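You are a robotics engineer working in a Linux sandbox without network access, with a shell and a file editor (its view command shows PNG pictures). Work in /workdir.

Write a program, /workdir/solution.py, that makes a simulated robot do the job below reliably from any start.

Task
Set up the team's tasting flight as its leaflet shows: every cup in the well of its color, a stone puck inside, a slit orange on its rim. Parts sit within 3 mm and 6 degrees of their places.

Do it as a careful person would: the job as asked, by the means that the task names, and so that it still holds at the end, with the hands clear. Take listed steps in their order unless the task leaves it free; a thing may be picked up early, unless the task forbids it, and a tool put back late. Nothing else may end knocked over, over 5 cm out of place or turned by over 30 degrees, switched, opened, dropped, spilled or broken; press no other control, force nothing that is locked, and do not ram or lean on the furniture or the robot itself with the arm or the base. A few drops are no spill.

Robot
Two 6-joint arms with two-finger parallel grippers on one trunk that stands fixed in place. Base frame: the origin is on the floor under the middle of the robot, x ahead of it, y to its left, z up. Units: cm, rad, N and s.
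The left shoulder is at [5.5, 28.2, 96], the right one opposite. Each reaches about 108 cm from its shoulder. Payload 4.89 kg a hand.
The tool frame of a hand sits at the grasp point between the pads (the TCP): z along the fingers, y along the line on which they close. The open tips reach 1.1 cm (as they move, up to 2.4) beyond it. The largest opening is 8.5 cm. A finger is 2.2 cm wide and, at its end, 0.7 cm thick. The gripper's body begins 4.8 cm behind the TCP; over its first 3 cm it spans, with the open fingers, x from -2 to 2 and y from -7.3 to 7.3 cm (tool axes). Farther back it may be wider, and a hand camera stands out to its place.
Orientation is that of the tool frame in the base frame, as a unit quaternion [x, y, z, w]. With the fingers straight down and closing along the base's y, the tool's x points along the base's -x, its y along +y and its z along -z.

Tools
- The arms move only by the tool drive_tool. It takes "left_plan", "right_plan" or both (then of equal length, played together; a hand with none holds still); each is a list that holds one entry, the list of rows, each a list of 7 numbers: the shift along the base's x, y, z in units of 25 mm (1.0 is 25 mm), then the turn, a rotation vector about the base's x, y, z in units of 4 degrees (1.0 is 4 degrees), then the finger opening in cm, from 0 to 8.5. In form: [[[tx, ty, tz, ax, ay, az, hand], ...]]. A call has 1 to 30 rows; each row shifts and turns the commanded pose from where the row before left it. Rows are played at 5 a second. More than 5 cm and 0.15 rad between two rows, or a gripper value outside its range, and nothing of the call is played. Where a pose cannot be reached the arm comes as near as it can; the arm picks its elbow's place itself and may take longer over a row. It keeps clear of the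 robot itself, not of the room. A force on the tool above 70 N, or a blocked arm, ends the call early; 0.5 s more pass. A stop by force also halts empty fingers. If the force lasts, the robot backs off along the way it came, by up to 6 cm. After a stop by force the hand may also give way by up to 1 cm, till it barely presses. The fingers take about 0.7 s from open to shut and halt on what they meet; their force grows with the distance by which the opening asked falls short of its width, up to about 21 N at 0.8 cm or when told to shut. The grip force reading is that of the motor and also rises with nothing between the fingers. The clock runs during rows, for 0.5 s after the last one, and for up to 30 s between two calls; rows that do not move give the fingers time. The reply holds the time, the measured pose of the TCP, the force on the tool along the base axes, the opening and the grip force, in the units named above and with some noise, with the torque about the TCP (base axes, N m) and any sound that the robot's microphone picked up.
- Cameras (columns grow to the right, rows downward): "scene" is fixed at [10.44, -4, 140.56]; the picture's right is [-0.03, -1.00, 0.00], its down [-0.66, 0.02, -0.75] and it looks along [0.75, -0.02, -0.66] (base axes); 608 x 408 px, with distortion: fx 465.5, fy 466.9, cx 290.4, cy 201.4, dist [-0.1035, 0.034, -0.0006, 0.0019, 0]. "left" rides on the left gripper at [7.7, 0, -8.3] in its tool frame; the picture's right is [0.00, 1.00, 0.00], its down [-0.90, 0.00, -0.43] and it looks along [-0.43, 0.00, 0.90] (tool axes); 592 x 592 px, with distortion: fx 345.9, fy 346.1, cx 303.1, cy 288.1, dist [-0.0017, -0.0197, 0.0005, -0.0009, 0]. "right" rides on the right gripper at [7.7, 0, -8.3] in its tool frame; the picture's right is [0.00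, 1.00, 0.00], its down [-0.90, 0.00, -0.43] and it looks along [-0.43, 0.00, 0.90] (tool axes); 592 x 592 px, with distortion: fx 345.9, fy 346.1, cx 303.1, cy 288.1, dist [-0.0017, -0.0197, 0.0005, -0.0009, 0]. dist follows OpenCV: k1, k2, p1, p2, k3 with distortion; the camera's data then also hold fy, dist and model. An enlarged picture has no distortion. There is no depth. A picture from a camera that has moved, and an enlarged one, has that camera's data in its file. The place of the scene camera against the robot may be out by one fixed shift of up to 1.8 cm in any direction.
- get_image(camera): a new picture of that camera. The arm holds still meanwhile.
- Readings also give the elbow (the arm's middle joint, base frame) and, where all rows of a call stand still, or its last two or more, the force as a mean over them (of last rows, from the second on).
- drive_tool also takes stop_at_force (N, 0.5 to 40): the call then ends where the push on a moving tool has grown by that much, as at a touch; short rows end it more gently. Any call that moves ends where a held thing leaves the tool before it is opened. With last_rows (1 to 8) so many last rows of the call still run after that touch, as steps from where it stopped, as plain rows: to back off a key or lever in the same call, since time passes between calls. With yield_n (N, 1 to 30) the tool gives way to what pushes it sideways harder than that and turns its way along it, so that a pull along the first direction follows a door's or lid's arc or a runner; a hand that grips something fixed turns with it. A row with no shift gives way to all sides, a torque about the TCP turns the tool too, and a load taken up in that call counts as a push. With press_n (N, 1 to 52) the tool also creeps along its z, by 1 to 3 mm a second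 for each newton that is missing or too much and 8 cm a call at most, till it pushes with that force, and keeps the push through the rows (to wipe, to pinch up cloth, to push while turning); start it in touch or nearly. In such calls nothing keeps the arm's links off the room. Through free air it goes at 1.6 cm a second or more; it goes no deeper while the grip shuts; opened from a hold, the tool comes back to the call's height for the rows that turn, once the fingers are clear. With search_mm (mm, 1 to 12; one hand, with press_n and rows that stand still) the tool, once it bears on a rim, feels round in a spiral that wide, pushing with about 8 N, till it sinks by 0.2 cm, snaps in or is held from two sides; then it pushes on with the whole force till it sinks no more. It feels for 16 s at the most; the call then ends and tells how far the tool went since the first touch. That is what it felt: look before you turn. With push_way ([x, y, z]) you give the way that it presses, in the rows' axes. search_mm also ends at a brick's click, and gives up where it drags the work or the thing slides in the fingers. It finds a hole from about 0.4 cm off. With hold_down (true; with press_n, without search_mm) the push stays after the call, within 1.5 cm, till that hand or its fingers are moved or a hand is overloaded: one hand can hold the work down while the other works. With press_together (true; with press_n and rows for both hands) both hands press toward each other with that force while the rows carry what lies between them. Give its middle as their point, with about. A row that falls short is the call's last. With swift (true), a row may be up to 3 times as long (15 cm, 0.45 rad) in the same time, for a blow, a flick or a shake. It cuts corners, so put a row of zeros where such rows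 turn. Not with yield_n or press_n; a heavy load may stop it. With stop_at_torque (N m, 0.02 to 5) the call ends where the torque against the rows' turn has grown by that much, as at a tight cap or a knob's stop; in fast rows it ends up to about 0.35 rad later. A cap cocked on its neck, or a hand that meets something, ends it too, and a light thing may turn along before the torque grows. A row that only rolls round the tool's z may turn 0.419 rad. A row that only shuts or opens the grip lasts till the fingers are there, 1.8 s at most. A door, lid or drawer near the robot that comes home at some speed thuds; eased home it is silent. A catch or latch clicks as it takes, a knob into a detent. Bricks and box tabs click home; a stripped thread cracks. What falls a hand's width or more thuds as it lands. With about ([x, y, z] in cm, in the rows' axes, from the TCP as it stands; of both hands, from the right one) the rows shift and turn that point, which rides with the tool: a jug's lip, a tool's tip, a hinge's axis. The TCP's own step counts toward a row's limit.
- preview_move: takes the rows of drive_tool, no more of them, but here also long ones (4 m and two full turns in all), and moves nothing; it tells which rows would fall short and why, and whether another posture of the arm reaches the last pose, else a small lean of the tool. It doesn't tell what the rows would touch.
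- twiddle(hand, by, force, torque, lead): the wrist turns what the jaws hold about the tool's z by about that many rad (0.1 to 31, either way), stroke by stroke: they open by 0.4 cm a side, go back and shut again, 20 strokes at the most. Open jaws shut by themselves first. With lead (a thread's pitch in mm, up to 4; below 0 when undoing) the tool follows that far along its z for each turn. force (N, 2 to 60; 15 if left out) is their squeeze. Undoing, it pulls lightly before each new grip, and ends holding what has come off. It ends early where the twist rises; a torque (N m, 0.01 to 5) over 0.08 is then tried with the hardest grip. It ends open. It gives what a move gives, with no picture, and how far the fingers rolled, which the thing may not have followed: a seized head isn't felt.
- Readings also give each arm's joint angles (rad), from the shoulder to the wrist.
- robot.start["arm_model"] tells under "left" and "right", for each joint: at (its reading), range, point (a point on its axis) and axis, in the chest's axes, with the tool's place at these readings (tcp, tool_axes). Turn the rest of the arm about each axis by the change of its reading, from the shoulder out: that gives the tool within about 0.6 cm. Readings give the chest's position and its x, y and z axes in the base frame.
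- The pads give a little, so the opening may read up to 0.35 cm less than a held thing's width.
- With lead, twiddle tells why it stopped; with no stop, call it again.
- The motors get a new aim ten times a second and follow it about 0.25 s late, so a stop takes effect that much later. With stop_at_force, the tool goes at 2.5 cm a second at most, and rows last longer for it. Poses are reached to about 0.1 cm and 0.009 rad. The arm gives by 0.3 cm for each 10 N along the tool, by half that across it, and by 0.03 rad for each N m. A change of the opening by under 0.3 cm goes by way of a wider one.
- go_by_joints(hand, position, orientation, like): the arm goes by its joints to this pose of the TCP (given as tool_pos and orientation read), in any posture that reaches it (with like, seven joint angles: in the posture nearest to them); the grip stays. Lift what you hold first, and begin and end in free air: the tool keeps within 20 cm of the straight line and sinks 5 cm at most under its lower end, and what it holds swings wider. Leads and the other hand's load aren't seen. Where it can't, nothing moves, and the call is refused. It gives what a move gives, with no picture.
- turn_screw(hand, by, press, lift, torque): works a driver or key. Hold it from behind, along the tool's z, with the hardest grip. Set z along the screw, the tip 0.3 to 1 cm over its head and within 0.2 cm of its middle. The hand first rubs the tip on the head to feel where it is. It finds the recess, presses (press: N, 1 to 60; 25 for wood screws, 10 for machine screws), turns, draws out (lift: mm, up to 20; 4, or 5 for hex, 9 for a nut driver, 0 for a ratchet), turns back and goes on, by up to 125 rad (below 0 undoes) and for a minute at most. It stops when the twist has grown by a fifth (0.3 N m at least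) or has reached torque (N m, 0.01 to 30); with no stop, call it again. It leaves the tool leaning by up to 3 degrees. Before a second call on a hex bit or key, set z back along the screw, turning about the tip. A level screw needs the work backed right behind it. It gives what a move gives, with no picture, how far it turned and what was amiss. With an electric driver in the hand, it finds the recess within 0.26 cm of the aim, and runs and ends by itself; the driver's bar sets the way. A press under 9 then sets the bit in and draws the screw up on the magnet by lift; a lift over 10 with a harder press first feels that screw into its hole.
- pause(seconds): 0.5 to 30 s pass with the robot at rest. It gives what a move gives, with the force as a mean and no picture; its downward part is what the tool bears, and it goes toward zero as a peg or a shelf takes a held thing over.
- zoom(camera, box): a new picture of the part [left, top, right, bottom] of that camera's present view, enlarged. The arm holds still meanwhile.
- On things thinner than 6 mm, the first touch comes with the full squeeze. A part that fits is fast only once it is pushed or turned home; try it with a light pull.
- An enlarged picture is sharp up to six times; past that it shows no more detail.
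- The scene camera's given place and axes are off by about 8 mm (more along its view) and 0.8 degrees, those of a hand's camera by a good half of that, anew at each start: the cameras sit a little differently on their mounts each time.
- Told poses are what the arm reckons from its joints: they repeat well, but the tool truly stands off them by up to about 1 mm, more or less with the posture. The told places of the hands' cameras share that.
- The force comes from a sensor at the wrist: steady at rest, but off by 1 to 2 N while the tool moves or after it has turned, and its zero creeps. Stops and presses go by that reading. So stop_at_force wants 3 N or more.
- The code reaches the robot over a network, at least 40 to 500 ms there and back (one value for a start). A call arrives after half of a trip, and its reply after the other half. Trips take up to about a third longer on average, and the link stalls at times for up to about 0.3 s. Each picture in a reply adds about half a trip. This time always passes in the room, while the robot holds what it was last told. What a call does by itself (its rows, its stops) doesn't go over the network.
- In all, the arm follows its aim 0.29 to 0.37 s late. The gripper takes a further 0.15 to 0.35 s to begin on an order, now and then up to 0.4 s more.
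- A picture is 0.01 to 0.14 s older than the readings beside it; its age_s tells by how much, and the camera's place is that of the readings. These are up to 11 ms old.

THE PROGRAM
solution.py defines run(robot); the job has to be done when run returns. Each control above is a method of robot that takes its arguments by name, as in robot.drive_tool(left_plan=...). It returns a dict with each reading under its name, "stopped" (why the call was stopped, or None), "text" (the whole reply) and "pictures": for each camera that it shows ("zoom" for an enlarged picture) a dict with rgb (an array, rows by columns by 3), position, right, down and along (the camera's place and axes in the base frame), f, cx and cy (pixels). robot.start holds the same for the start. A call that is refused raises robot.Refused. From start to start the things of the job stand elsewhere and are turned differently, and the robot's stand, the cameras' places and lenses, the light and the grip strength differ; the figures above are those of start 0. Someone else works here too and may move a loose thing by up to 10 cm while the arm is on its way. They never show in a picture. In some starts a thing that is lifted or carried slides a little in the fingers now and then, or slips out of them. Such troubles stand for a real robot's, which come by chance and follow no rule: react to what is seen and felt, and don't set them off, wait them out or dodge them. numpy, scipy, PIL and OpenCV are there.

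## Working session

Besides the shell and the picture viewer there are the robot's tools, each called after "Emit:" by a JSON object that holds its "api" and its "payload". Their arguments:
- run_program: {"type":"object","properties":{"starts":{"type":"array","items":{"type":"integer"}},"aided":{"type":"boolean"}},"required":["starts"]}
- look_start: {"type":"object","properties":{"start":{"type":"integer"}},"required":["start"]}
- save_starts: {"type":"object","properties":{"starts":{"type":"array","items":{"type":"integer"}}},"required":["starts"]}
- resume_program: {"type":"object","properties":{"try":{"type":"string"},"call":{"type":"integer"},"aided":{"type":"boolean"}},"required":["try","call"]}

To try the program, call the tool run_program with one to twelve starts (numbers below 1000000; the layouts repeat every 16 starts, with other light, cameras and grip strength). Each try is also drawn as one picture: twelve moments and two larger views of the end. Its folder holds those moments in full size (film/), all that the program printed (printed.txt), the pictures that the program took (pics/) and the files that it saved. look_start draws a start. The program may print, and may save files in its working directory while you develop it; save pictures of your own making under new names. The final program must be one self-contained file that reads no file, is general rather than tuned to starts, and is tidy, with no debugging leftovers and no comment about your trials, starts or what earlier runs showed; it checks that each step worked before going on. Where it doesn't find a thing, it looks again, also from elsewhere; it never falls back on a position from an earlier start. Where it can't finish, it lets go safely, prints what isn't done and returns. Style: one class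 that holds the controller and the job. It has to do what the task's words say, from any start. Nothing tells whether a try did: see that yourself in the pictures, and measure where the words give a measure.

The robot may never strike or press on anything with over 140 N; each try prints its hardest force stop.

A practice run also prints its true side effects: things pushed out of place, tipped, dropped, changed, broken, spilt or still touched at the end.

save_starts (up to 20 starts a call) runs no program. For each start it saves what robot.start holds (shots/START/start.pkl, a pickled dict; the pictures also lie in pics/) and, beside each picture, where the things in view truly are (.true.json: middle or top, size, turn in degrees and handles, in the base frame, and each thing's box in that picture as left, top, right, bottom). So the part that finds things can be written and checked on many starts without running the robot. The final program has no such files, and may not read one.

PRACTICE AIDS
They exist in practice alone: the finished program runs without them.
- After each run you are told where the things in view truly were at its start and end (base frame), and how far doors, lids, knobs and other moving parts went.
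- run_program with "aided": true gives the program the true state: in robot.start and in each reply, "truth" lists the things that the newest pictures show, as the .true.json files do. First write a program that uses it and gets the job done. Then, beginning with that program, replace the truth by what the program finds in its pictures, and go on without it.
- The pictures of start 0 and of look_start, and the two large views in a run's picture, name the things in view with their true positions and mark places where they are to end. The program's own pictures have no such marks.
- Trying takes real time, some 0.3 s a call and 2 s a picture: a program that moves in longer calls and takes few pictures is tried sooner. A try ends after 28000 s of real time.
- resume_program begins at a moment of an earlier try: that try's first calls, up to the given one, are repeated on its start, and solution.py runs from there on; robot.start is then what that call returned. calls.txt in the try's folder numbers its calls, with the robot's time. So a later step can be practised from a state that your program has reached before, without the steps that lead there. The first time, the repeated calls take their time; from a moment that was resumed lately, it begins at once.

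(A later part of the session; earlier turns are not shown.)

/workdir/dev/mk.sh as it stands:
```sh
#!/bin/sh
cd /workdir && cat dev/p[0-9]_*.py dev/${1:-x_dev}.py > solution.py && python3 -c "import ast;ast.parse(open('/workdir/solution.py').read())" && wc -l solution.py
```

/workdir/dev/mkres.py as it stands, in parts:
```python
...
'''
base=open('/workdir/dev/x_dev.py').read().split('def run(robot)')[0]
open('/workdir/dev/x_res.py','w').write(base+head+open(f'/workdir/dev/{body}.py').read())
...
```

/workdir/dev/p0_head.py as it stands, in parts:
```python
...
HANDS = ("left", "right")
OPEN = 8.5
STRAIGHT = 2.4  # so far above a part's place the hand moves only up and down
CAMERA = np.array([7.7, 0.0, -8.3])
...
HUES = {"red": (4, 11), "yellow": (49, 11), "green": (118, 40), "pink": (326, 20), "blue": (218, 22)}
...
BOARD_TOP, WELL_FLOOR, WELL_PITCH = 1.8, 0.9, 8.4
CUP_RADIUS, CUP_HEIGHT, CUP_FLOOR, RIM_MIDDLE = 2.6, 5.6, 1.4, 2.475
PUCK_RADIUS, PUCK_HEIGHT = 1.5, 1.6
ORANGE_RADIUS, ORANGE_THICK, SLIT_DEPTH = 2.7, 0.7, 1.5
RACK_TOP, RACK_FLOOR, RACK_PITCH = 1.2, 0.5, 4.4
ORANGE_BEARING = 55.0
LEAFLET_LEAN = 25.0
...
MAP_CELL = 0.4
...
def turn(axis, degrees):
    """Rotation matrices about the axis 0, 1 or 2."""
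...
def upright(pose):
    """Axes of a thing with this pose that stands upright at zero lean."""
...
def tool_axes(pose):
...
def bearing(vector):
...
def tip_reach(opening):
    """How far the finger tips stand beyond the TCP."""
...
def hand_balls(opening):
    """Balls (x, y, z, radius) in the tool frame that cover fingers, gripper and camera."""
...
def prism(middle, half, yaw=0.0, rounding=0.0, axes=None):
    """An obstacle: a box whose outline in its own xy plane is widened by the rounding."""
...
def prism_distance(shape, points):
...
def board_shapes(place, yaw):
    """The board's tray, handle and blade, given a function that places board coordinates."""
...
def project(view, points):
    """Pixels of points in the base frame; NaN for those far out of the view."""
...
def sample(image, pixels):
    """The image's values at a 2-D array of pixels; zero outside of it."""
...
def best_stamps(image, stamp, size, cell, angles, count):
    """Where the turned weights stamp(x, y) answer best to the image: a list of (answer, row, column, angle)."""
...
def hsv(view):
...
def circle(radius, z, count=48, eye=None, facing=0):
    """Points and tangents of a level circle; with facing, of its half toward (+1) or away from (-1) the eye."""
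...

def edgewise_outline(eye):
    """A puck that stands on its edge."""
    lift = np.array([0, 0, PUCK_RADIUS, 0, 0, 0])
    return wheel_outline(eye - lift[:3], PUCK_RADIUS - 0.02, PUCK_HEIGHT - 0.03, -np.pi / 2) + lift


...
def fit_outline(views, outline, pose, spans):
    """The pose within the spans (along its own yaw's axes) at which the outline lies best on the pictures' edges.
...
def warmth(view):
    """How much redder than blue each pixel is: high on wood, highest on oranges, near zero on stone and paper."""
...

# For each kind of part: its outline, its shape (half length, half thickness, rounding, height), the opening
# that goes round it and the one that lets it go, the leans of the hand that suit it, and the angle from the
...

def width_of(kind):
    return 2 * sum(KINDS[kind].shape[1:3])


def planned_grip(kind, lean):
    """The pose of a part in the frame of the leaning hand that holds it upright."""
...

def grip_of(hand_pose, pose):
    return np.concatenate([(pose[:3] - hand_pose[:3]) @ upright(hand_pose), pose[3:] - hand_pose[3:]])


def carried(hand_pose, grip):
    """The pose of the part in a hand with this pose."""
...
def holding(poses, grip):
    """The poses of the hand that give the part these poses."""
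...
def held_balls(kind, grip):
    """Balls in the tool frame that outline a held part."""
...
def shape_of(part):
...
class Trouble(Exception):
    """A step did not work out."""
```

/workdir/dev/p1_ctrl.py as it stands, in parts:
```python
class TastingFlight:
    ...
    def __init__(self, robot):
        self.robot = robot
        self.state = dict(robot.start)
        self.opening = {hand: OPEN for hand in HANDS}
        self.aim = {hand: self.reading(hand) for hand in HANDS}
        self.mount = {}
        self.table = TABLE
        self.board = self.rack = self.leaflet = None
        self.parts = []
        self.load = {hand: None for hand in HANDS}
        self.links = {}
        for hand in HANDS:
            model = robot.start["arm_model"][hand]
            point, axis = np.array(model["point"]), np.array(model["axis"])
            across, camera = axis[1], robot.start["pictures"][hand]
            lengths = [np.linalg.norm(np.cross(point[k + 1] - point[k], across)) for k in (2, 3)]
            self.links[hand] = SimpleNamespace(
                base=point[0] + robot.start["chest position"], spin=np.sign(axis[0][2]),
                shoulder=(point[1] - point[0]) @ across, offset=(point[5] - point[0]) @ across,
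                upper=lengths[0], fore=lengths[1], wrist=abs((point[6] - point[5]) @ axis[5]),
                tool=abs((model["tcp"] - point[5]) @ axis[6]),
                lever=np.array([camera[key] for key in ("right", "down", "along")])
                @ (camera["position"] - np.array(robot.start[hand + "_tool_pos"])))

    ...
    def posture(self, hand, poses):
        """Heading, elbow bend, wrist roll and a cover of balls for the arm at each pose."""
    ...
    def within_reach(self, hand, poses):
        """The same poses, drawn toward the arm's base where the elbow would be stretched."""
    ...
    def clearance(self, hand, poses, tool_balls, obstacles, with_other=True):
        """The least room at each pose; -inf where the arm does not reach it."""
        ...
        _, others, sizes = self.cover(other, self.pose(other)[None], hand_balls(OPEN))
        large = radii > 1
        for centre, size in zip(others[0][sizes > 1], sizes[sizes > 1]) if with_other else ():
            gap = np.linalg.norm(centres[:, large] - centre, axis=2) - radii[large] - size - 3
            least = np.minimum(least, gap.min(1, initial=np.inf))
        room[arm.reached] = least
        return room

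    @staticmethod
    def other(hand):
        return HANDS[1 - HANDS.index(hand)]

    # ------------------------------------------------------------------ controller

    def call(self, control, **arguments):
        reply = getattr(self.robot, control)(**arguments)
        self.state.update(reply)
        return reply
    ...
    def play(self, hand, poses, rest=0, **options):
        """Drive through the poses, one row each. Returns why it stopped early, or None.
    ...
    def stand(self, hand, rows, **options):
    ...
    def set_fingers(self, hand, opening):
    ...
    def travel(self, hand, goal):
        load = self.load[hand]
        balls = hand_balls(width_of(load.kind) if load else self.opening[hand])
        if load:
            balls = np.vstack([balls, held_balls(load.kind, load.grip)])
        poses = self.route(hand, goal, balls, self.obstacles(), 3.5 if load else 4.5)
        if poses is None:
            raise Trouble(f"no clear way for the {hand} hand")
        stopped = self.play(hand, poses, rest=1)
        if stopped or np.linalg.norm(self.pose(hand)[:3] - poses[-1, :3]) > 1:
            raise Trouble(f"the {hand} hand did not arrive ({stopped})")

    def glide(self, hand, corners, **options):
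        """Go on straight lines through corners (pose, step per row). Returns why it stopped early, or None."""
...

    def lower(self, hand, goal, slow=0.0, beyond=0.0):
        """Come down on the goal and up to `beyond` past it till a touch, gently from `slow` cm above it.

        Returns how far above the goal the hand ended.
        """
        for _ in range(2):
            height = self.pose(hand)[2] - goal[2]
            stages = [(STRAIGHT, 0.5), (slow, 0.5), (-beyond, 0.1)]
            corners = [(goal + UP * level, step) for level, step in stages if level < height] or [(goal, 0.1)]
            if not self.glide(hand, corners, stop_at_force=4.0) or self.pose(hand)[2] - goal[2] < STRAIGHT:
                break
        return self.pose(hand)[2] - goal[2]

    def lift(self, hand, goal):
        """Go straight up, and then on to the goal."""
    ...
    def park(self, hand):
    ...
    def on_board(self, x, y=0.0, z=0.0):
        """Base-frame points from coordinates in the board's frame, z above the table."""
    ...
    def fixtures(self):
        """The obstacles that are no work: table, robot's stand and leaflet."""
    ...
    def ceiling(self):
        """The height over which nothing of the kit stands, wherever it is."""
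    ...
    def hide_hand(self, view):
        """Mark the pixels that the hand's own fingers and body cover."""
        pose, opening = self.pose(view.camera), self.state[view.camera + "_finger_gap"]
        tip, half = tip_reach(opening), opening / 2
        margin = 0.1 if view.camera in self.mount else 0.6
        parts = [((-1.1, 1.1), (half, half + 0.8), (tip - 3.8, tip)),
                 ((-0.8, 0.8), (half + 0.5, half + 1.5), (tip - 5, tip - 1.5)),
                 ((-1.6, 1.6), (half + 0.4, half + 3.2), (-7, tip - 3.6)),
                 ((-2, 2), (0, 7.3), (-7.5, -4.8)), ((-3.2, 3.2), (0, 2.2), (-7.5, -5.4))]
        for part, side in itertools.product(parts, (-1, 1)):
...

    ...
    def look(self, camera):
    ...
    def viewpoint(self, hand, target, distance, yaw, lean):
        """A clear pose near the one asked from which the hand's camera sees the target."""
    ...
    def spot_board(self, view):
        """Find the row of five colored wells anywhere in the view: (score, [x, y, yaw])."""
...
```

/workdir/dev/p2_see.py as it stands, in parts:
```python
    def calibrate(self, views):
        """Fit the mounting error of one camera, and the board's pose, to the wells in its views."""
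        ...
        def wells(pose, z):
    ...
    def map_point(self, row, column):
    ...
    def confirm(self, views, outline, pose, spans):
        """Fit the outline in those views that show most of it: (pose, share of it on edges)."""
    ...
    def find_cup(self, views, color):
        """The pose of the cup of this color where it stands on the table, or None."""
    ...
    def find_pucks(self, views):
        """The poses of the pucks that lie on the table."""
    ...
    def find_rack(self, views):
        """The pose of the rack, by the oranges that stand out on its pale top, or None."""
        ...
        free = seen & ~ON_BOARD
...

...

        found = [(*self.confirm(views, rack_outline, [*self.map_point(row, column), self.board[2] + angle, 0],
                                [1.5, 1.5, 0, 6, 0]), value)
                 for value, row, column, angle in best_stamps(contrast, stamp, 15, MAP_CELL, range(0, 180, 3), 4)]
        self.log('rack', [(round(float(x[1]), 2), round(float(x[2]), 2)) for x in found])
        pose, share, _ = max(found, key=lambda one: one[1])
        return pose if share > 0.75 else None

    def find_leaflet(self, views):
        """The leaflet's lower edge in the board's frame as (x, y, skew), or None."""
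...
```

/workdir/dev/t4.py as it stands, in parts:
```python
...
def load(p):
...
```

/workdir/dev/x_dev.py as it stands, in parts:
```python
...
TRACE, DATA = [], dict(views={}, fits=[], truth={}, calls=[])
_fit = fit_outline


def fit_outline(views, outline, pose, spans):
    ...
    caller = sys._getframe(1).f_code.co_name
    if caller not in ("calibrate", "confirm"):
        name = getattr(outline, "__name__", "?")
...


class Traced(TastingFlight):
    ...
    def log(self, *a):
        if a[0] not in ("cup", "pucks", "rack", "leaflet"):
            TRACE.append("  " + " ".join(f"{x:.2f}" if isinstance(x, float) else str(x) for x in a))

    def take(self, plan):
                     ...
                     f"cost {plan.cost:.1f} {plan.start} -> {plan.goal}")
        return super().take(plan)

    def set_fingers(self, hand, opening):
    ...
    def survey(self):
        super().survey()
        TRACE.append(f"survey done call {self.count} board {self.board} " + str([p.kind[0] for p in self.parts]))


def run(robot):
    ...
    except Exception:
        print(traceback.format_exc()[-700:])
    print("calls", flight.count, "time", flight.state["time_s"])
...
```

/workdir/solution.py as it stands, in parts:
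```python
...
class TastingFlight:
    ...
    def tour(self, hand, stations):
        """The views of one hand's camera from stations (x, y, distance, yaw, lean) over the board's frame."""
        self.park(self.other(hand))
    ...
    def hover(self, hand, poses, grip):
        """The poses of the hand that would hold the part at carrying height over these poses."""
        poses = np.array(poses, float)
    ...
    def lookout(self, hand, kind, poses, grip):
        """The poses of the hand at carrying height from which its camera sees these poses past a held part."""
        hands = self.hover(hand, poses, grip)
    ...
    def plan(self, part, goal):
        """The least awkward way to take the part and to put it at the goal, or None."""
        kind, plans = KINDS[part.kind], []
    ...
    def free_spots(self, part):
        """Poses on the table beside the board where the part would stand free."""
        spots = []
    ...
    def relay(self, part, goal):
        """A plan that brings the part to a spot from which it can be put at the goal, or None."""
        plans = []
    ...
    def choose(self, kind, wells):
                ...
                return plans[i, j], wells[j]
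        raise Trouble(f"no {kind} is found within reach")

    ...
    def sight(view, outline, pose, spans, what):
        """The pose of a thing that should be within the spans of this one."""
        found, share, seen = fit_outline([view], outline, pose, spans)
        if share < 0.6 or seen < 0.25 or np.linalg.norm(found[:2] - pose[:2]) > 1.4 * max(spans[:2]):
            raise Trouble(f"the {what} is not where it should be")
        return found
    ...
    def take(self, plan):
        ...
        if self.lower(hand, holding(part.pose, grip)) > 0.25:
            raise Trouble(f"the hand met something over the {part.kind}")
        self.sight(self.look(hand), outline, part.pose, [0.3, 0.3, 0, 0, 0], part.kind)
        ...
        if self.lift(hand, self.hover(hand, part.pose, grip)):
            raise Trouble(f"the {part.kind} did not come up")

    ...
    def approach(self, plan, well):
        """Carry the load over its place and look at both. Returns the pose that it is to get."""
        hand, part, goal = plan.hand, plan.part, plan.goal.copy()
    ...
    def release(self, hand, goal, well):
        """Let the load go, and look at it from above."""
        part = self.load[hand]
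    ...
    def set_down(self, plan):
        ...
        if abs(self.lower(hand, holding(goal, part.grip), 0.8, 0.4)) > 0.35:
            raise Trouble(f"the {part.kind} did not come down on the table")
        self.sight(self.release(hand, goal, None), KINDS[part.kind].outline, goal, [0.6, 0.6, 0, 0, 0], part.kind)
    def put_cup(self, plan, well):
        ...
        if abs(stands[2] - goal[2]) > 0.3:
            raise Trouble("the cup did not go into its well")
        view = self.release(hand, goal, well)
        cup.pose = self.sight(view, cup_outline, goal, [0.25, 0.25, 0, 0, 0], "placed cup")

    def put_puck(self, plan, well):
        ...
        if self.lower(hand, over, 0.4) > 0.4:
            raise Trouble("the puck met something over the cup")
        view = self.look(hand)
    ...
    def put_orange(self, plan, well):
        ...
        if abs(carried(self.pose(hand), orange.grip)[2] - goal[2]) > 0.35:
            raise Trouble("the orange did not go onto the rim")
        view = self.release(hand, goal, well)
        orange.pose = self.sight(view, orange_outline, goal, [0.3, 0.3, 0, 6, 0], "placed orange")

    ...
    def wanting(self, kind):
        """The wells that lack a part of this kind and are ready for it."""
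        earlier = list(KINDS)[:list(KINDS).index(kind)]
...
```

```bash
cd /workdir/dev; cp p2_see.py old_p2.txt; cp p3_job.py old_p3.txt; python3 - <<'EOF'
s=open('p0_head.py').read()
old=s[s.index("# For each kind of part"):s.index("def width_of")]
new='''def stoniness(view):
    """One where a pixel is grey and not bright."""
    _, saturation, value = hsv(view)
    return np.float32((saturation * value / (value + 0.05) < 0.25) & (value < 0.8))


# For each kind of part: its outline, its shape (half length, half thickness, rounding, height), the opening
# that goes round it and the one that lets it go, the leans of the hand that suit it, the angle from the
# tool's z at which the camera is to see it and its place, and how far it can slide down the pads.
KINDS = {
    "cup": SimpleNamespace(outline=cup_outline, shape=(0, 0, CUP_RADIUS, CUP_HEIGHT), wide=8.5, loose=6.9,
                           leans=(0, 10, -10, 20, -20, -30, -38, -45, -52), sight=12, slide=2.3),
    "puck": SimpleNamespace(outline=puck_outline, shape=(0, 0, PUCK_RADIUS, PUCK_HEIGHT), wide=5.4, loose=4.2,
                            leans=(0, 8, -8, 16, -16, 24, -24, -32), sight=12, slide=1.1),
    "orange": SimpleNamespace(outline=orange_outline, shape=(ORANGE_RADIUS, ORANGE_THICK / 2, 0, ORANGE_RADIUS),
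                              wide=2.8, loose=2.4, leans=(0, 6, -6, 12, -12, 18, -18, 24, -24), sight=4, slide=1.1)}
STEPS = ("cup", "puck", "orange")
TIP_HEIGHT = 0.45
UP = np.array([0, 0, 1.0, 0, 0])


def new_part(kind, pose, well=None, color=None):
    """A part of the kit; one that is in its place has the number of its well."""
    return SimpleNamespace(kind=kind, pose=np.array(pose, float), well=well, color=color)


'''
s=s.replace(old,new)
s=s.replace('''def grip_of(''','''def touch_grip(lean):
    """The pose, in the frame of the leaning hand, of the spot on a puck that its shut fingers press."""
    angle = np.radians(lean)
    tips = np.array([1.3 * np.tan(angle), 0, 1.1 * abs(np.sin(angle))])
    return np.array([*([0, 0, -tip_reach(0)] - turn(1, lean) @ tips), 0, -lean])


def grip_of(''')
open('p0_head.py','w').write(s)

s=open('p1_ctrl.py').read()
s=s.replace('''        balls = hand_balls(width_of(load.kind) if load else self.opening[hand])
        if load:
            balls = np.vstack([balls, held_balls(load.kind, load.grip)])
''','''        balls = hand_balls(width_of(load.part.kind) if load else self.opening[hand])
        if load:
            balls = np.vstack([balls, held_balls(load.part.kind, load.grip)])
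''')
s=s.replace('''    def lower(self, hand, goal, slow=0.0, beyond=0.0):''','''    def lower(self, hand, goal, slow=0.0, beyond=0.0, force=4.0):''').replace("corners, stop_at_force=4.0)","corners, stop_at_force=force)")
s=s.replace('''        self.load = {hand: None for hand in HANDS}
''','''        self.load = {hand: None for hand in HANDS}
        self.misses = dict.fromkeys(STEPS, 0)
''')
open('p1_ctrl.py','w').write(s)

s=open('p2_see.py').read()
s=s.replace('''    @staticmethod
    def cup_color(''','''    def find_board(self, views):
        """Refine the board's pose on its wells and on the cups in them. Returns the wells that hold a cup."""
        places, filled, spans = {}, [], [1.6, 1.6, 0, 0, 0]
        for well in range(5):
            seat = self.place_of("cup", well)
            empty = self.confirm(views, well_outline, seat - UP * WELL_FLOOR, spans)
            cup = self.confirm(views, cup_outline, seat, spans)
            pose, share = max(empty, cup, key=lambda found: found[1])
            self.log("well", well, float(empty[1]), float(cup[1]))
            if share > 0.6:
                places[(well - 2) * WELL_PITCH] = pose[:2]
                filled += [well] * bool(cup[1] > empty[1])
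        if len(places) < 3:
            raise Trouble("too few wells are seen")

        def misfit(board):
            return np.concatenate([board[:2] + x * turn(2, board[2])[:2, 0] - place for x, place in places.items()])

        self.board = least_squares(misfit, self.board, loss="soft_l1", f_scale=0.05).x
        return filled

    @staticmethod
    def find_puck_in(view, cup):
        """How a puck is in the cup ("flat", "edgewise", "askew" or None), and its pose."""
        middle = cup.pose + UP * CUP_FLOOR
        floor = np.vstack([circle(radius, 0, 24) for radius in (0.4, 0.9, 1.4)])[:, :3]
        if sample(stoniness(view), project(view, middle[:3] + floor)[None]).mean() < 0.15:
            return None, middle
        pose, share, _ = fit_outline([view], puck_outline, middle, [0.95, 0.95, 0, 0, 0])
        if share > 0.6:
            return "flat", pose
        pose, share, _ = max((fit_outline([view], edgewise_outline, [*middle[:3], yaw, 0], [1, 1, 0, 12, 0])
                              for yaw in range(0, 180, 20)), key=lambda found: found[1])
        return ("edgewise", pose) if share > 0.65 else ("askew", middle)

    @staticmethod
    def cup_color(''')
s=s.replace('''        found = [(*self.confirm(views, rack_outline, [*self.map_point(row, column), self.board[2] + angle, 0],
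                                [1.5, 1.5, 0, 6, 0]), value)
                 for value, row, column, angle in best_stamps(contrast, stamp, 15, MAP_CELL, range(0, 180, 3), 4)]
        self.log('rack', [(round(float(x[1]), 2), round(float(x[2]), 2)) for x in found])
        pose, share, _ = max(found, key=lambda one: one[1])
        return pose if share > 0.75 else None
''','''        guesses = [[*self.map_point(row, column), self.board[2] + angle, 0]
                   for _, row, column, angle in best_stamps(contrast, stamp, 15, MAP_CELL, range(0, 180, 3), 4)]
        guesses += [] if self.rack is None else [self.rack]
        pose, share = max((self.confirm(views, rack_outline, guess, [1.5, 1.5, 0, 6, 0]) for guess in guesses),
                          key=lambda found: found[1])
        self.log('rack', float(share))
        return pose if share > 0.75 else None

    def find_racked(self, views):
        """The poses of the oranges that stand in the rack."""
        def warmth_at(points):
            values = [sample(warmth(view), project(view, points)[None]) for view in views if view.camera in HANDS]
            seen = [sample(view.clear, project(view, points)[None]) > 0.99 for view in views if view.camera in HANDS]
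            return np.median(np.array(values)[np.array(seen)]) if np.any(seen) else 0.0

        poses = [carried(self.rack, np.array([0, y, RACK_FLOOR, 0, 0])) for y in (np.arange(5) - 2) * RACK_PITCH]
        axes = upright(self.rack).T
        pale = warmth_at(self.rack[:3] + np.array(list(itertools.product((-3.2, 3.2), range(-10, 11), [RACK_TOP]))) @ axes)
        flesh = np.array(list(itertools.product(np.linspace(-1.4, 1.4, 7), [0], (1.5, 2.0))))
        self.log('slots', float(pale), *[float(warmth_at(pose[:3] + flesh @ axes)) for pose in poses])
        return [pose for pose in poses if warmth_at(pose[:3] + flesh @ axes) > pale + 0.18]
''')
open('p2_see.py','w').write(s)
EOF
cat > p3_job.py <<'EOF'

    # ------------------------------------------------------------------ surveying

    def tour(self, hand, stations):
        """The views of one hand's camera from stations (x, y, distance, yaw, lean) over the board's frame."""
        self.park(self.other(hand))
        self.opening[hand] = OPEN
        views = []
        for x, y, distance, yaw, lean in stations:
            pose = self.viewpoint(hand, self.on_board(x, y), distance, yaw, lean)
            if pose is not None:
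                self.travel(hand, pose)
                views.append(self.look(hand))
        return views

    def heading(self, hand, point):
        return bearing(point - self.links[hand].base)

    def nearer_hand(self, point):
        return min(HANDS, key=lambda hand: np.linalg.norm(point[:2] - self.links[hand].base[:2]))

    def survey(self):
        """Look the whole work place over, calibrate the cameras, and list all parts."""
        for hand in HANDS:
            self.park(hand)
        views = [self.look("scene")]
        score, board = self.spot_board(views[0])
        self.log("spot", float(score))
        if score < 2.7:
            score, board = max((self.spot_board(self.look(hand)) for hand in HANDS), key=lambda found: found[0])
        if score > 2.7 or self.board is None:
            self.board = board
        for hand in HANDS:
            stations = [(x, 4, 42, self.board[2] + 90, -10) for x in (-15, 15)]
            if hand not in self.mount:
                heading = self.heading(hand, self.on_board(0))
                stations += [(0, 0, 26, heading + roll, lean) for roll, lean in ((80, 0), (0, 15), (-80, 0))]
            found = self.tour(hand, stations)
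            if hand not in self.mount:
                self.calibrate(found)
            views += found
        if "scene" not in self.mount:
            self.calibrate(views[:1])
        settled = [part for well in self.find_board(views) for part in self.inspect(well)]
        self.take_stock(views, settled)
        if any(sum(part.kind == kind for part in self.parts) < 5 for kind in STEPS):
            for hand, side in zip(HANDS, (-1, 1)):
                spots = [(side * x, y) for x, y in ((0, -8), (28, -8), (28, 16), (0, 16))]
                views += self.tour(hand, [(x, y, 36, self.heading(hand, self.on_board(x, y)), -15) for x, y in spots])
            self.take_stock(views, settled)

    def inspect(self, well):
        """Look into the cup that stands in this well. Returns the parts there."""
        seat = self.place_of("cup", well)
        hand = self.nearer_hand(seat)
        views = self.tour(hand, [((well - 2) * WELL_PITCH, 0, 22, self.heading(hand, seat[:3]), -18)])
        if not views:
            raise Trouble("a cup cannot be looked into")
        cup = new_part("cup", self.sight(views[0], rim_outline, seat, [1, 1, 0, 0, 0], "cup"))
        cup.color = self.cup_color(views, cup.pose)
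        if cup.color != list(HUES)[well]:
            return [cup]
        if np.linalg.norm(cup.pose - seat) < 0.42:
            cup.well = well
        parts = [cup]
        lies, pose = self.find_puck_in(views[0], cup)
        if lies:
            parts.append(new_part("puck", pose, well))
            parts[-1].centred = lies == "flat" and np.linalg.norm(pose[:2] - cup.pose[:2]) < 0.22
        place = self.place_on(cup, "orange")
        pose, share, _ = fit_outline(views, orange_outline, place, [0.6, 0.6, 0, 14, 0])
        self.log("inspect", well, cup.pose - seat, lies, pose - place, float(share))
        if share > 0.7:
            right = np.linalg.norm(pose[:2] - place[:2]) < 0.22 and abs(pose[3] - place[3]) < 4.5
            parts.append(new_part("orange", pose, well if right else None))
        return parts

    def take_stock(self, views, settled):
        """List the parts that the views show beside those in the wells."""
        self.parts = list(settled)
        self.leaflet = self.find_leaflet(views) or self.leaflet
        self.rack = self.find_rack(views)
        for color in HUES:
            pose = None if any(part.color == color for part in settled) else self.find_cup(views, color)
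            if pose is not None:
                self.parts.append(new_part("cup", pose, color=color))
        self.parts += [new_part("puck", pose) for pose in self.find_pucks(views)]
        if self.rack is not None:
            self.parts += [new_part("orange", pose) for pose in self.find_racked(views)]

    # ------------------------------------------------------------------ planning

    def placed(self, kind, well):
        return next((part for part in self.parts if part.kind == kind and part.well == well), None)

    def place_on(self, cup, kind):
        """The pose in which a puck or an orange is let go over this cup."""
        rim = cup.pose[:3] + [0, 0, CUP_HEIGHT]
        if kind == "puck":
            return np.array([*rim[:2], rim[2] + 0.2 - TIP_HEIGHT, 0, 0])
        yaw = self.board[2] + ORANGE_BEARING
        return np.array([*(rim + turn(2, yaw) @ [RIM_MIDDLE, 0, -SLIT_DEPTH]), yaw, 0])

    def place_of(self, kind, well):
        if kind == "cup":
            return np.array([*self.on_board((well - 2) * WELL_PITCH, 0, WELL_FLOOR), 0, 0])
        return self.place_on(self.placed("cup", well), kind)

    def hover(self, hand, kind, poses, grip):
        """The poses of the hand that would hold the part at carrying height over these poses."""
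        poses = np.array(poses, float)
        poses[..., 2] = self.ceiling() + KINDS[kind].slide
        return self.within_reach(hand, holding(poses, grip))

    def lookout(self, hand, kind, poses, grip):
        """The poses of the hand at carrying height from which its camera sees these poses past a held part."""
        hands = self.hover(hand, kind, poses, grip)
        axes, angle = tool_axes(hands), KINDS[kind].sight + 0.2 * max(grip[4], 0)
        eye, ray = hands[..., :3] + axes @ CAMERA, axes @ turn(1, -angle)[:, 2]
        target = poses[..., :3] + [0, 0, 1]
        hands[..., :3] += target - eye - ray * (target - eye)[..., 2:] / ray[..., 2:]
        return self.within_reach(hand, hands)

    def rack_shapes(self):
        return [] if self.rack is None else [prism(self.rack[:3], [3.5, 11.5, RACK_TOP], self.rack[3])]

    def effort(self, hand, part, poses, grip, opening):
        """How awkward it is for the hand to have the part at each of these poses (inf where it cannot be done),
        and the roll of its wrist there."""
        low, high = holding(poses, grip), self.hover(hand, part.kind, poses, grip)
        corner = low + UP * np.minimum(high[:, 2:3] - low[:, 2:3], STRAIGHT)
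        way = np.vstack([low, (low + corner) / 2, corner, (corner + high) / 2, high,
                         self.lookout(hand, part.kind, poses, grip)])
        apart = [(np.linalg.norm(one.pose[:2] - poses[0, :2]), shape_of(one)) for one in self.parts if one is not part]
        supports = self.fixtures()[:1] + [shape for distance, shape in apart if distance < 2.7]
        others = self.fixtures()[1:] + [shape for distance, shape in apart if 2.7 <= distance < 25]
        others += board_shapes(self.on_board, self.board[2])
        (supports if part.kind == "orange" else others).extend(self.rack_shapes())
        room = self.clearance(hand, way, hand_balls(opening), others, False).reshape(6, -1).min(0)
        rests = self.clearance(hand, low, hand_balls(width_of(part.kind)), supports, False) < 0 if opening else False
        arm = self.posture(hand, way)
        bend = arm.bend.reshape(6, -1).min(0)
        cost = 3 * np.clip(1.6 - room, 0, 2) ** 2 + 0.05 * np.maximum(32 - bend, 0) + 0.02 * abs(grip[4])
        return np.where((room < 0.25) | rests, np.inf, cost), arm.roll[:len(poses)]

    def plan(self, part, goal):
        """The least awkward way to take the part and to put it at the goal, or None."""
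        kind, plans = KINDS[part.kind], []
        turns = np.outer(np.arange(0, 360, 180 if part.kind == "orange" else 10), [0, 0, 0, 1, 0])
        for lean, hand in itertools.product(kind.leans, HANDS):
            if plans and min(plan.cost for plan in plans) < 0.04 * abs(lean):
                break
            grip = planned_grip(part.kind, lean)
            taking, roll = self.effort(hand, part, part.pose + turns, grip, kind.wide)
            if not np.isfinite(taking).any():
                continue
            putting, end_roll = self.effort(hand, part, goal + turns, grip, kind.loose)
            costs = (taking[:, None] + putting + 0.002 * np.abs(roll[:, None] - end_roll)
                     + 0.001 * (np.abs(roll[:, None]) + np.abs(end_roll)))
            first, last = np.unravel_index(costs.argmin(), costs.shape)
            if np.isfinite(costs[first, last]):
                plans.append(SimpleNamespace(part=part, hand=hand, grip=grip, cost=costs[first, last], well=None,
                                             start=part.pose + turns[first], goal=goal + turns[last]))
        return min(plans, key=lambda plan: plan.cost, default=None)

    def free_spots(self, part):
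        """Poses on the table beside the board where the part would stand free."""
        shapes = [shape_of(one) for one in self.parts if one is not part] + self.fixtures()[1:]
        shapes += board_shapes(self.on_board, self.board[2]) + self.rack_shapes()
        points = [self.on_board(x, y) for x, y in itertools.product(range(-24, 25, 6), (-10, 10, 14))]
        return [np.array([*point, self.board[2] + ORANGE_BEARING, 0]) for point in points
                if min(prism_distance(shape, point + [0, 0, 0.5]) for shape in shapes) > 5]

    def relay(self, part, goal):
        """A plan that brings the part to a spot from which it can be put at the goal, or None."""
        plans = []
        for spot in self.free_spots(part):
            first, stands = self.plan(part, spot), part.pose
            part.pose = spot
            second = first and self.plan(part, goal)
            part.pose = stands
            if second:
                first.cost += second.cost
                plans.append(first)
        return min(plans, key=lambda plan: plan.cost, default=None)

    def choose(self, kind, wells):
        """Share the loose parts out among the wells. Returns the plan to begin with, or None.

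        Easy parts go first, but a cup that needs a leaning hand goes before the board fills up.
        """
        parts = [part for part in self.parts if part.kind == kind and part.well is None]
        plans, costs = {}, np.full((len(parts), len(wells)), 1000.0)
        for (i, part), (j, well) in itertools.product(enumerate(parts), enumerate(wells)):
            if kind != "cup" or part.color == list(HUES)[well]:
                plans[i, j] = self.plan(part, self.place_of(kind, well))
                costs[i, j] = plans[i, j].cost if plans[i, j] else 100
        urgency = {pair: 0.12 * abs(plan.grip[4]) for pair, plan in plans.items() if plan and kind == "cup"}
        for i, j in sorted(zip(*linear_sum_assignment(costs)), key=lambda pair: costs[pair] - urgency.get(pair, 0)):
            if 6 < costs[i, j] < 1000:
                relay = self.relay(parts[i], self.place_of(kind, wells[j]))
                if relay and relay.cost + 2 < costs[i, j]:
                    return relay
            if plans.get((i, j)):
                plans[i, j].well = wells[j]
                return plans[i, j]
        return None

    # ------------------------------------------------------------------ handling

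    @staticmethod
    def sight(view, outline, pose, spans, what):
        """The pose of a thing that should be within the spans of this one."""
        found, share, seen = fit_outline([view], outline, pose, spans)
        if share < 0.6 or seen < 0.25 or np.linalg.norm(found[:2] - pose[:2]) > 1.4 * max(spans[:2]):
            raise Trouble(f"the {what} is not where it should be")
        return found

    def holds(self, plan):
        return -0.45 < self.state[plan.hand + "_finger_gap"] - width_of(plan.part.kind) < 0.3

    def check_hold(self, plan):
        if not self.holds(plan):
            raise Trouble(f"the {plan.part.kind} is not between the fingers")

    def take(self, plan):
        hand, part, kind = plan.hand, plan.part, KINDS[plan.part.kind]
        racked = part.kind == "orange" and abs(plan.start[2] - self.table - RACK_FLOOR) < 0.1
        outline = racked_outline if racked else kind.outline
        self.park(self.other(hand))
        self.opening[hand] = kind.wide
        self.travel(hand, self.lookout(hand, part.kind, plan.start, plan.grip))
        part.pose = self.sight(self.look(hand), outline, plan.start, [1, 1, 0, 8 * (part.kind == "orange"), 0], part.kind)
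        above = self.hover(hand, part.kind, part.pose, plan.grip)
        self.glide(hand, [(above, 2.5)])
        if self.lower(hand, holding(part.pose, plan.grip)) > 0.25:
            raise Trouble(f"the hand met something over the {part.kind}")
        self.sight(self.look(hand), outline, part.pose, [0.3, 0.3, 0, 0, 0], part.kind)
        self.load[hand] = plan
        self.set_fingers(hand, max(width_of(part.kind) - 1.2, 0))
        self.check_hold(plan)
        plan.grip = grip_of(self.pose(hand), part.pose) * [1, 0, 1, 0, 1]
        if self.lift(hand, above):
            raise Trouble(f"the {part.kind} did not come up")

    def follow_slide(self, plan, view):
        """Measure how far a held cup has slid in the fingers."""
        pose = self.pose(plan.hand)
        expected = carried(pose, plan.grip)
        slide = self.sight(view, cup_outline, expected - UP, [0.5, 0, 1.3, 0, 6], "held cup") - expected
        slide *= [np.hypot(*slide[:2]) > 0.22] * 2 + [slide[2] < -0.2, False, abs(slide[4]) > 3]
        if slide.any():
            self.log("SLIDE", slide)
        plan.grip = grip_of(pose, expected + slide) * [1, 0, 1, 0, 1]

    def approach(self, plan):
        """Carry the load over its place and look at both. Returns the pose that it is to get."""
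        hand, kind, goal = plan.hand, plan.part.kind, plan.goal.copy()
        self.travel(hand, self.lookout(hand, kind, goal, plan.grip))
        self.check_hold(plan)
        view = self.look(hand)
        if kind == "cup":
            self.follow_slide(plan, view)
        if plan.well is not None and kind == "cup":
            goal[:2] = self.sight(view, well_outline, [*goal[:2], self.table, 0, 0], [1, 1, 0, 0, 0], "well")[:2]
        elif plan.well is not None:
            cup = self.placed("cup", plan.well)
            cup.pose = self.sight(view, rim_outline, cup.pose, [0.5, 0.5, 0, 0, 0], "cup")
            goal[:3] = self.place_on(cup, kind)[:3]
        if self.glide(hand, [(self.hover(hand, kind, goal, plan.grip), 2.0)]):
            raise Trouble(f"the {kind} did not arrive")
        return goal

    def release(self, plan, goal):
        """Let the load go, and look at it from above."""
        hand, part = plan.hand, plan.part
        self.check_hold(plan)
        self.set_fingers(hand, KINDS[part.kind].loose)
        self.load[hand], part.pose, part.well = None, goal, plan.well
        self.lift(hand, self.hover(hand, part.kind, goal, plan.grip) + UP * 0.5)
        return self.look(hand)

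    def set_down(self, plan):
        part, kind = plan.part, KINDS[plan.part.kind]
        goal = self.approach(plan)
        if not -0.35 < self.lower(plan.hand, holding(goal, plan.grip), 0.8, 0.4) < 1.0:
            raise Trouble(f"the {part.kind} did not come down on the table")
        part.pose = self.sight(self.release(plan, goal), kind.outline, goal, [0.6, 0.6, 0, 0, 0], part.kind)

    def put_cup(self, plan):
        """Lower the cup into its well; where it meets the well's edge, go the way that the edge pushes it."""
        hand, goal = plan.hand, self.approach(plan)
        free, aim = np.array(self.stand(hand, 2)[hand + "_force"]), goal.copy()
        for _ in range(6):
            left = self.lower(hand, holding(aim, plan.grip), 1.3, 0.8)
            self.check_hold(plan)
            self.log("left", left)
            if left < 0.3:
                break
            self.play(hand, [self.pose(hand) - UP * 0.22], rest=2)
            push = self.state[hand + "_force"] - free
            self.play(hand, [self.pose(hand) + UP * 0.5], rest=1)
            self.log("push", push)
            if np.hypot(*push[:2]) > 1.5:
                aim[:2] += 0.1 * push[:2] / np.hypot(*push[:2])
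            self.follow_slide(plan, self.look(hand))
        else:
            raise Trouble("the cup did not go into its well")
        plan.part.pose = self.sight(self.release(plan, goal), cup_outline, goal, [0.25, 0.25, 0, 0, 0], "placed cup")

    def put_puck(self, plan):
        """The fingers do not fit into the cup beside a puck: they let it go at the rim."""
        hand, cup, goal = plan.hand, self.placed("cup", plan.well), self.approach(plan)
        if self.lower(hand, holding(goal, plan.grip), 0.4) > 0.4:
            raise Trouble("the puck met something over the cup")
        self.sight(self.look(hand), rim_outline, cup.pose, [0.3, 0.3, 0, 0, 0], "cup")
        self.centre_puck(plan.part, self.release(plan, goal))

    def centre_puck(self, puck, view):
        """Bring a puck flat into the middle of its cup."""
        cup = self.placed("cup", puck.well)
        for _ in range(7):
            cup.pose = self.sight(view, rim_outline, cup.pose, [0.3, 0.3, 0, 0, 0], "cup")
            lies, puck.pose = self.find_puck_in(view, cup)
            middle = cup.pose[:3] + [0, 0, CUP_FLOOR]
            way = middle - puck.pose[:3]
            self.log("puck lies", lies, way)
            puck.centred = lies == "flat" and np.linalg.norm(way) < 0.16
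            if puck.centred:
                return
            if lies is None:
                raise Trouble("the puck is not in its cup")
            if lies == "edgewise":
                axis = turn(2, puck.pose[3])[:, 1]
                axis *= np.sign(axis @ way) or 1
                start = middle - axis * min(axis @ way - 0.15, 0.85)
                view = self.stroke(puck, start + [0, 0, 2 * PUCK_RADIUS], middle + 1.05 * axis - start,
                                   puck.pose[3] + np.array([0, 180]))
            else:
                view = self.stroke(puck, middle - way / 2 + [0, 0, PUCK_HEIGHT], 1.1 * way, np.arange(0, 360, 10))
        raise Trouble("the puck does not come to the middle of its cup")

    def stroke(self, puck, spot, way, yaws):
        """Press the shut fingers on a spot of the puck, draw them along the way, and look at the outcome."""
        poses, options = np.array([[*spot, yaw, 0] for yaw in yaws], float), []
        for lean, hand in itertools.product(KINDS["puck"].leans, HANDS):
            costs, roll = self.effort(hand, puck, poses, touch_grip(lean), 0.0)
            here = self.pose(hand)
            costs += 0.01 * np.linalg.norm(here[:3] - spot) + 0.002 * np.abs(roll - self.posture(hand, here[None]).roll)
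            options.append((costs.min(), hand, lean, poses[costs.argmin()]))
        cost, hand, lean, pose = min(options, key=lambda option: option[0])
        if not np.isfinite(cost):
            raise Trouble("the fingers cannot get at a puck")
        grip = touch_grip(lean)
        touch = holding(pose, grip)
        self.park(self.other(hand))
        self.opening[hand] = 0.0
        self.travel(hand, self.hover(hand, "puck", pose, grip))
        self.stand(hand, 3)
        self.glide(hand, [(touch + UP * 3.6, 1.5)])
        left = self.lower(hand, touch, 0.6, 0.3)
        self.log("touch", left)
        if abs(left) < 1.8:
            self.glide(hand, [(touch + UP * left + [*way, 0, 0], 0.08)], press_n=3.0)
        self.glide(hand, [(self.pose(hand) + UP * 3.6, 0.8), (self.hover(hand, "puck", pose, grip), 1.5),
                          (self.lookout(hand, "puck", pose, grip), 2.5)])
        return self.look(hand)

    def put_orange(self, plan):
        """Feel along the orange for the spot where its slit takes the rim."""
        hand, orange, goal = plan.hand, plan.part, self.approach(plan)
        along = np.array([*turn(2, goal[3])[:, 0], 0, 0])
        for offset in (0, -0.1, 0.1, -0.2, 0.2, -0.3, 0.3, -0.42, 0.42):
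            seated = holding(goal + offset * along, plan.grip)
            if offset:
                self.glide(hand, [(self.pose(hand) + UP * 0.5, 0.5), (seated + UP * (left + 0.5), 0.5)])
            left = self.lower(hand, seated, SLIT_DEPTH + 0.4, 0.5)
            if 0.25 < left < 1.15:
                left = self.lower(hand, seated, left, 0.3, force=8.0)
            self.check_hold(plan)
            self.log("left", offset, left)
            if left < 1.15:
                break
        else:
            raise Trouble("the orange did not go onto the rim")
        orange.pose = self.sight(self.release(plan, goal), orange_outline, goal, [0.3, 0.3, 0, 6, 0], "placed orange")

    def fetch(self, plan):
        self.take(plan)
        if plan.well is None:
            self.set_down(plan)
        else:
            {"cup": self.put_cup, "puck": self.put_puck, "orange": self.put_orange}[plan.part.kind](plan)

    def rise(self, hand, height):
        pose = self.pose(hand)
        if pose[2] < height:
            self.glide(hand, [(pose + UP * min(3.6, height - pose[2]), 0.8),
                              (self.within_reach(hand, pose + UP * (height - pose[2])), 1.8)])

    def put_back(self, plan):
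        """Stand the load on the table, at the least awkward spot that takes it."""
        hand, part = plan.hand, plan.part
        spots = self.free_spots(part) + [part.pose] * bool(abs(part.pose[2] - self.table) < 0.1)
        poses = np.array([[*spot[:3], yaw, 0] for spot in spots for yaw in part.pose[3] + np.arange(0, 360, 30)])
        costs = np.concatenate([self.effort(hand, part, some, plan.grip, KINDS[part.kind].loose)[0]
                                for some in poses.reshape(len(spots), -1, 5)])
        costs += 0.02 * np.linalg.norm(poses[:, :2] - self.pose(hand)[:2], axis=1)
        for _ in range(4):
            plan.goal, plan.well = poses[costs.argmin()], None
            costs[np.linalg.norm(poses[:, :2] - plan.goal[:2], axis=1) < 5] = np.inf
            try:
                self.rise(hand, self.hover(hand, part.kind, plan.goal, plan.grip)[2])
                self.set_down(plan)
            except Trouble as trouble:
                print(trouble)
            if not self.load[hand] or not self.holds(plan):
                return
        self.lower(hand, self.pose(hand) - UP * 15)

    def let_go(self):
        """Get both hands empty and clear of the work."""
        for hand in HANDS:
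            if self.load[hand] and self.holds(self.load[hand]):
                self.put_back(self.load[hand])
            gap = self.stand(hand, 2)[hand + "_finger_gap"]
            if self.load[hand]:
                self.set_fingers(hand, min(max(gap, width_of(self.load[hand].part.kind)) + 1.2, OPEN))
            self.load[hand] = None
            self.rise(hand, self.ceiling() + 4.5)

    # ------------------------------------------------------------------ the job

    def wanting(self, kind):
        """The wells that lack a part of this kind and are ready for it."""
        return [well for well in range(5) if not self.placed(kind, well)
                and all(self.placed(earlier, well) for earlier in STEPS[:STEPS.index(kind)])]

    def undone(self):
        """What the flight still lacks, in words."""
        lacks = [f"the {kind} of the {color} well is not in its place"
                 for kind in STEPS for well, color in enumerate(HUES) if not self.placed(kind, well)]
        return lacks + [f"the puck of the {list(HUES)[puck.well]} well is not flat in the middle of its cup"
                        for puck in self.stray_pucks()]

    def stray_pucks(self):
        return [part for part in self.parts if part.kind == "puck" and part.well is not None and not part.centred]

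    def build(self):
        """Take the leaflet's steps in their order. Returns whether anything was done."""
        busy = False
        for kind in STEPS:
            while self.wanting(kind):
                plan = self.choose(kind, self.wanting(kind))
                if plan is None:
                    self.misses[kind] += 1
                    if self.misses[kind] > 2:
                        break
                    raise Trouble(f"no {kind} is found within reach")
                self.fetch(plan)
                busy = True
            for puck in self.stray_pucks() if kind == "puck" else ():
                cup, orange = self.placed("cup", puck.well), self.placed("orange", puck.well)
                plan = orange and self.relay(orange, orange.pose)
                if plan:
                    self.fetch(plan)
                if cup and (plan or not orange):
                    self.centre_puck(puck, self.close_up(cup.well))
                    busy = True
        return busy

    def work(self):
        """Survey and build in turns, till a survey finds nothing more to do."""
        checked = False
        for _ in range(14):
            try:
                self.survey()
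                checked = not self.build()
                if checked:
                    break
            except (Trouble, self.robot.Refused) as trouble:
                print(f"{trouble}; looking again")
                self.log("TROUBLE", trouble)
                self.let_go()
        for hand in HANDS:
            self.park(hand)
        lacks = self.undone() + ["the finished flight was not checked"] * (not checked)
        print("Not done: " + "; ".join(lacks) if lacks else "The tasting flight is set up.")
EOF
python3 - <<'EOF'
s=open('p3_job.py').read()
old=s[s.index("    def inspect(self, well):"):s.index("        cup.color = self.cup_color(views, cup.pose)")]
new='''    def close_up(self, well):
        """A view straight down into a well."""
        seat = self.place_of("cup", well)
        hand = self.nearer_hand(seat)
        views = self.tour(hand, [((well - 2) * WELL_PITCH, 0, 22, self.heading(hand, seat[:3]), -18)])
        if not views:
            raise Trouble("a cup cannot be looked into")
        return views[0]

    def inspect(self, well):
        """Look into the cup that stands in this well. Returns the parts there."""
        seat, views = self.place_of("cup", well), [self.close_up(well)]
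        cup = new_part("cup", self.sight(views[0], rim_outline, seat, [1, 1, 0, 0, 0], "cup"))
'''
s=s.replace(old,new)
s=s.replace("""            parts[-1].centred = lies""","""            parts[-1].centred = lies""")
open('p3_job.py','w').write(s)
s=open('p0_head.py').read()
s=s.replace("well=well, color=color)","well=well, color=color, centred=False)")
open('p0_head.py','w').write(s)

s=open('x_dev.py').read()
s=s.replace('''        if a[0] not in ("cup", "pucks", "rack", "leaflet"):
            TRACE''','''        if a[0] not in ("leaflet",):
            TRACE''')
s=s.replace('''        return super().take(plan)
''','''        DATA.setdefault("snap", {})[self.count] = self.snapshot()
        return super().take(plan)

    def snapshot(self):
        return pickle.dumps({k: getattr(self, k) for k in ("mount", "board", "rack", "leaflet", "parts")})

    def zoom_leaflet(self):
        for hand in HANDS:
            self.park(hand)
        scene = self.look("scene")
        axes = turn(2, self.board[2] + self.leaflet[2]) @ turn(0, -LEAFLET_LEAN)
        corners = self.on_board(*self.leaflet[:2]) + np.array([[x, 0, z] for x in (5, 22) for z in (1, 11)]) @ axes.T
        px = project(scene, corners)
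        box = [int(v) for v in (*np.maximum(px.min(0), 0), *np.minimum(px.max(0), [607, 407]))]
        try:
            zoom = self.call("zoom", camera="scene", box=box)["pictures"]["zoom"]
            DATA["views"][self.count] = dict(camera="zoom", picture={k: v for k, v in zoom.items() if k != "rgb"})
            DATA["leaflet_zoom"] = (zoom, corners)
        except Exception as e:
            TRACE.append(f"zoom failed {e}")
''')
s=s.replace('''        super().survey()
''','''        first = self.board is None
        DATA.setdefault("snap", {})[self.count] = self.snapshot()
        TRACE.append(f"survey call {self.count} t{self.state['time_s']:.0f}")
        super().survey()
        if first and ZOOM:
            self.zoom_leaflet()
''')
s=s.replace('''str([p.kind[0] for p in self.parts]))''','''" ".join(p.kind[0] + str("" if p.well is None else p.well) for p in self.parts))''')
s=s.replace("_fit = fit_outline\n","_fit = fit_outline\nZOOM = True\n")
s=s.replace('''if caller not in ("calibrate", "confirm"):''','''if caller not in ("calibrate", "confirm", "<genexpr>"):''')
s=s.replace("print(traceback.format_exc()[-700:])","print(traceback.format_exc()[-400:]); TRACE.append(traceback.format_exc())")
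open('x_dev.py','w').write(s)
EOF
./mk.sh; python3 -m pyflakes /workdir/solution.py 2>&1 | head
```

```text
1501 solution.py
python3.13: No module named pyflakes
```

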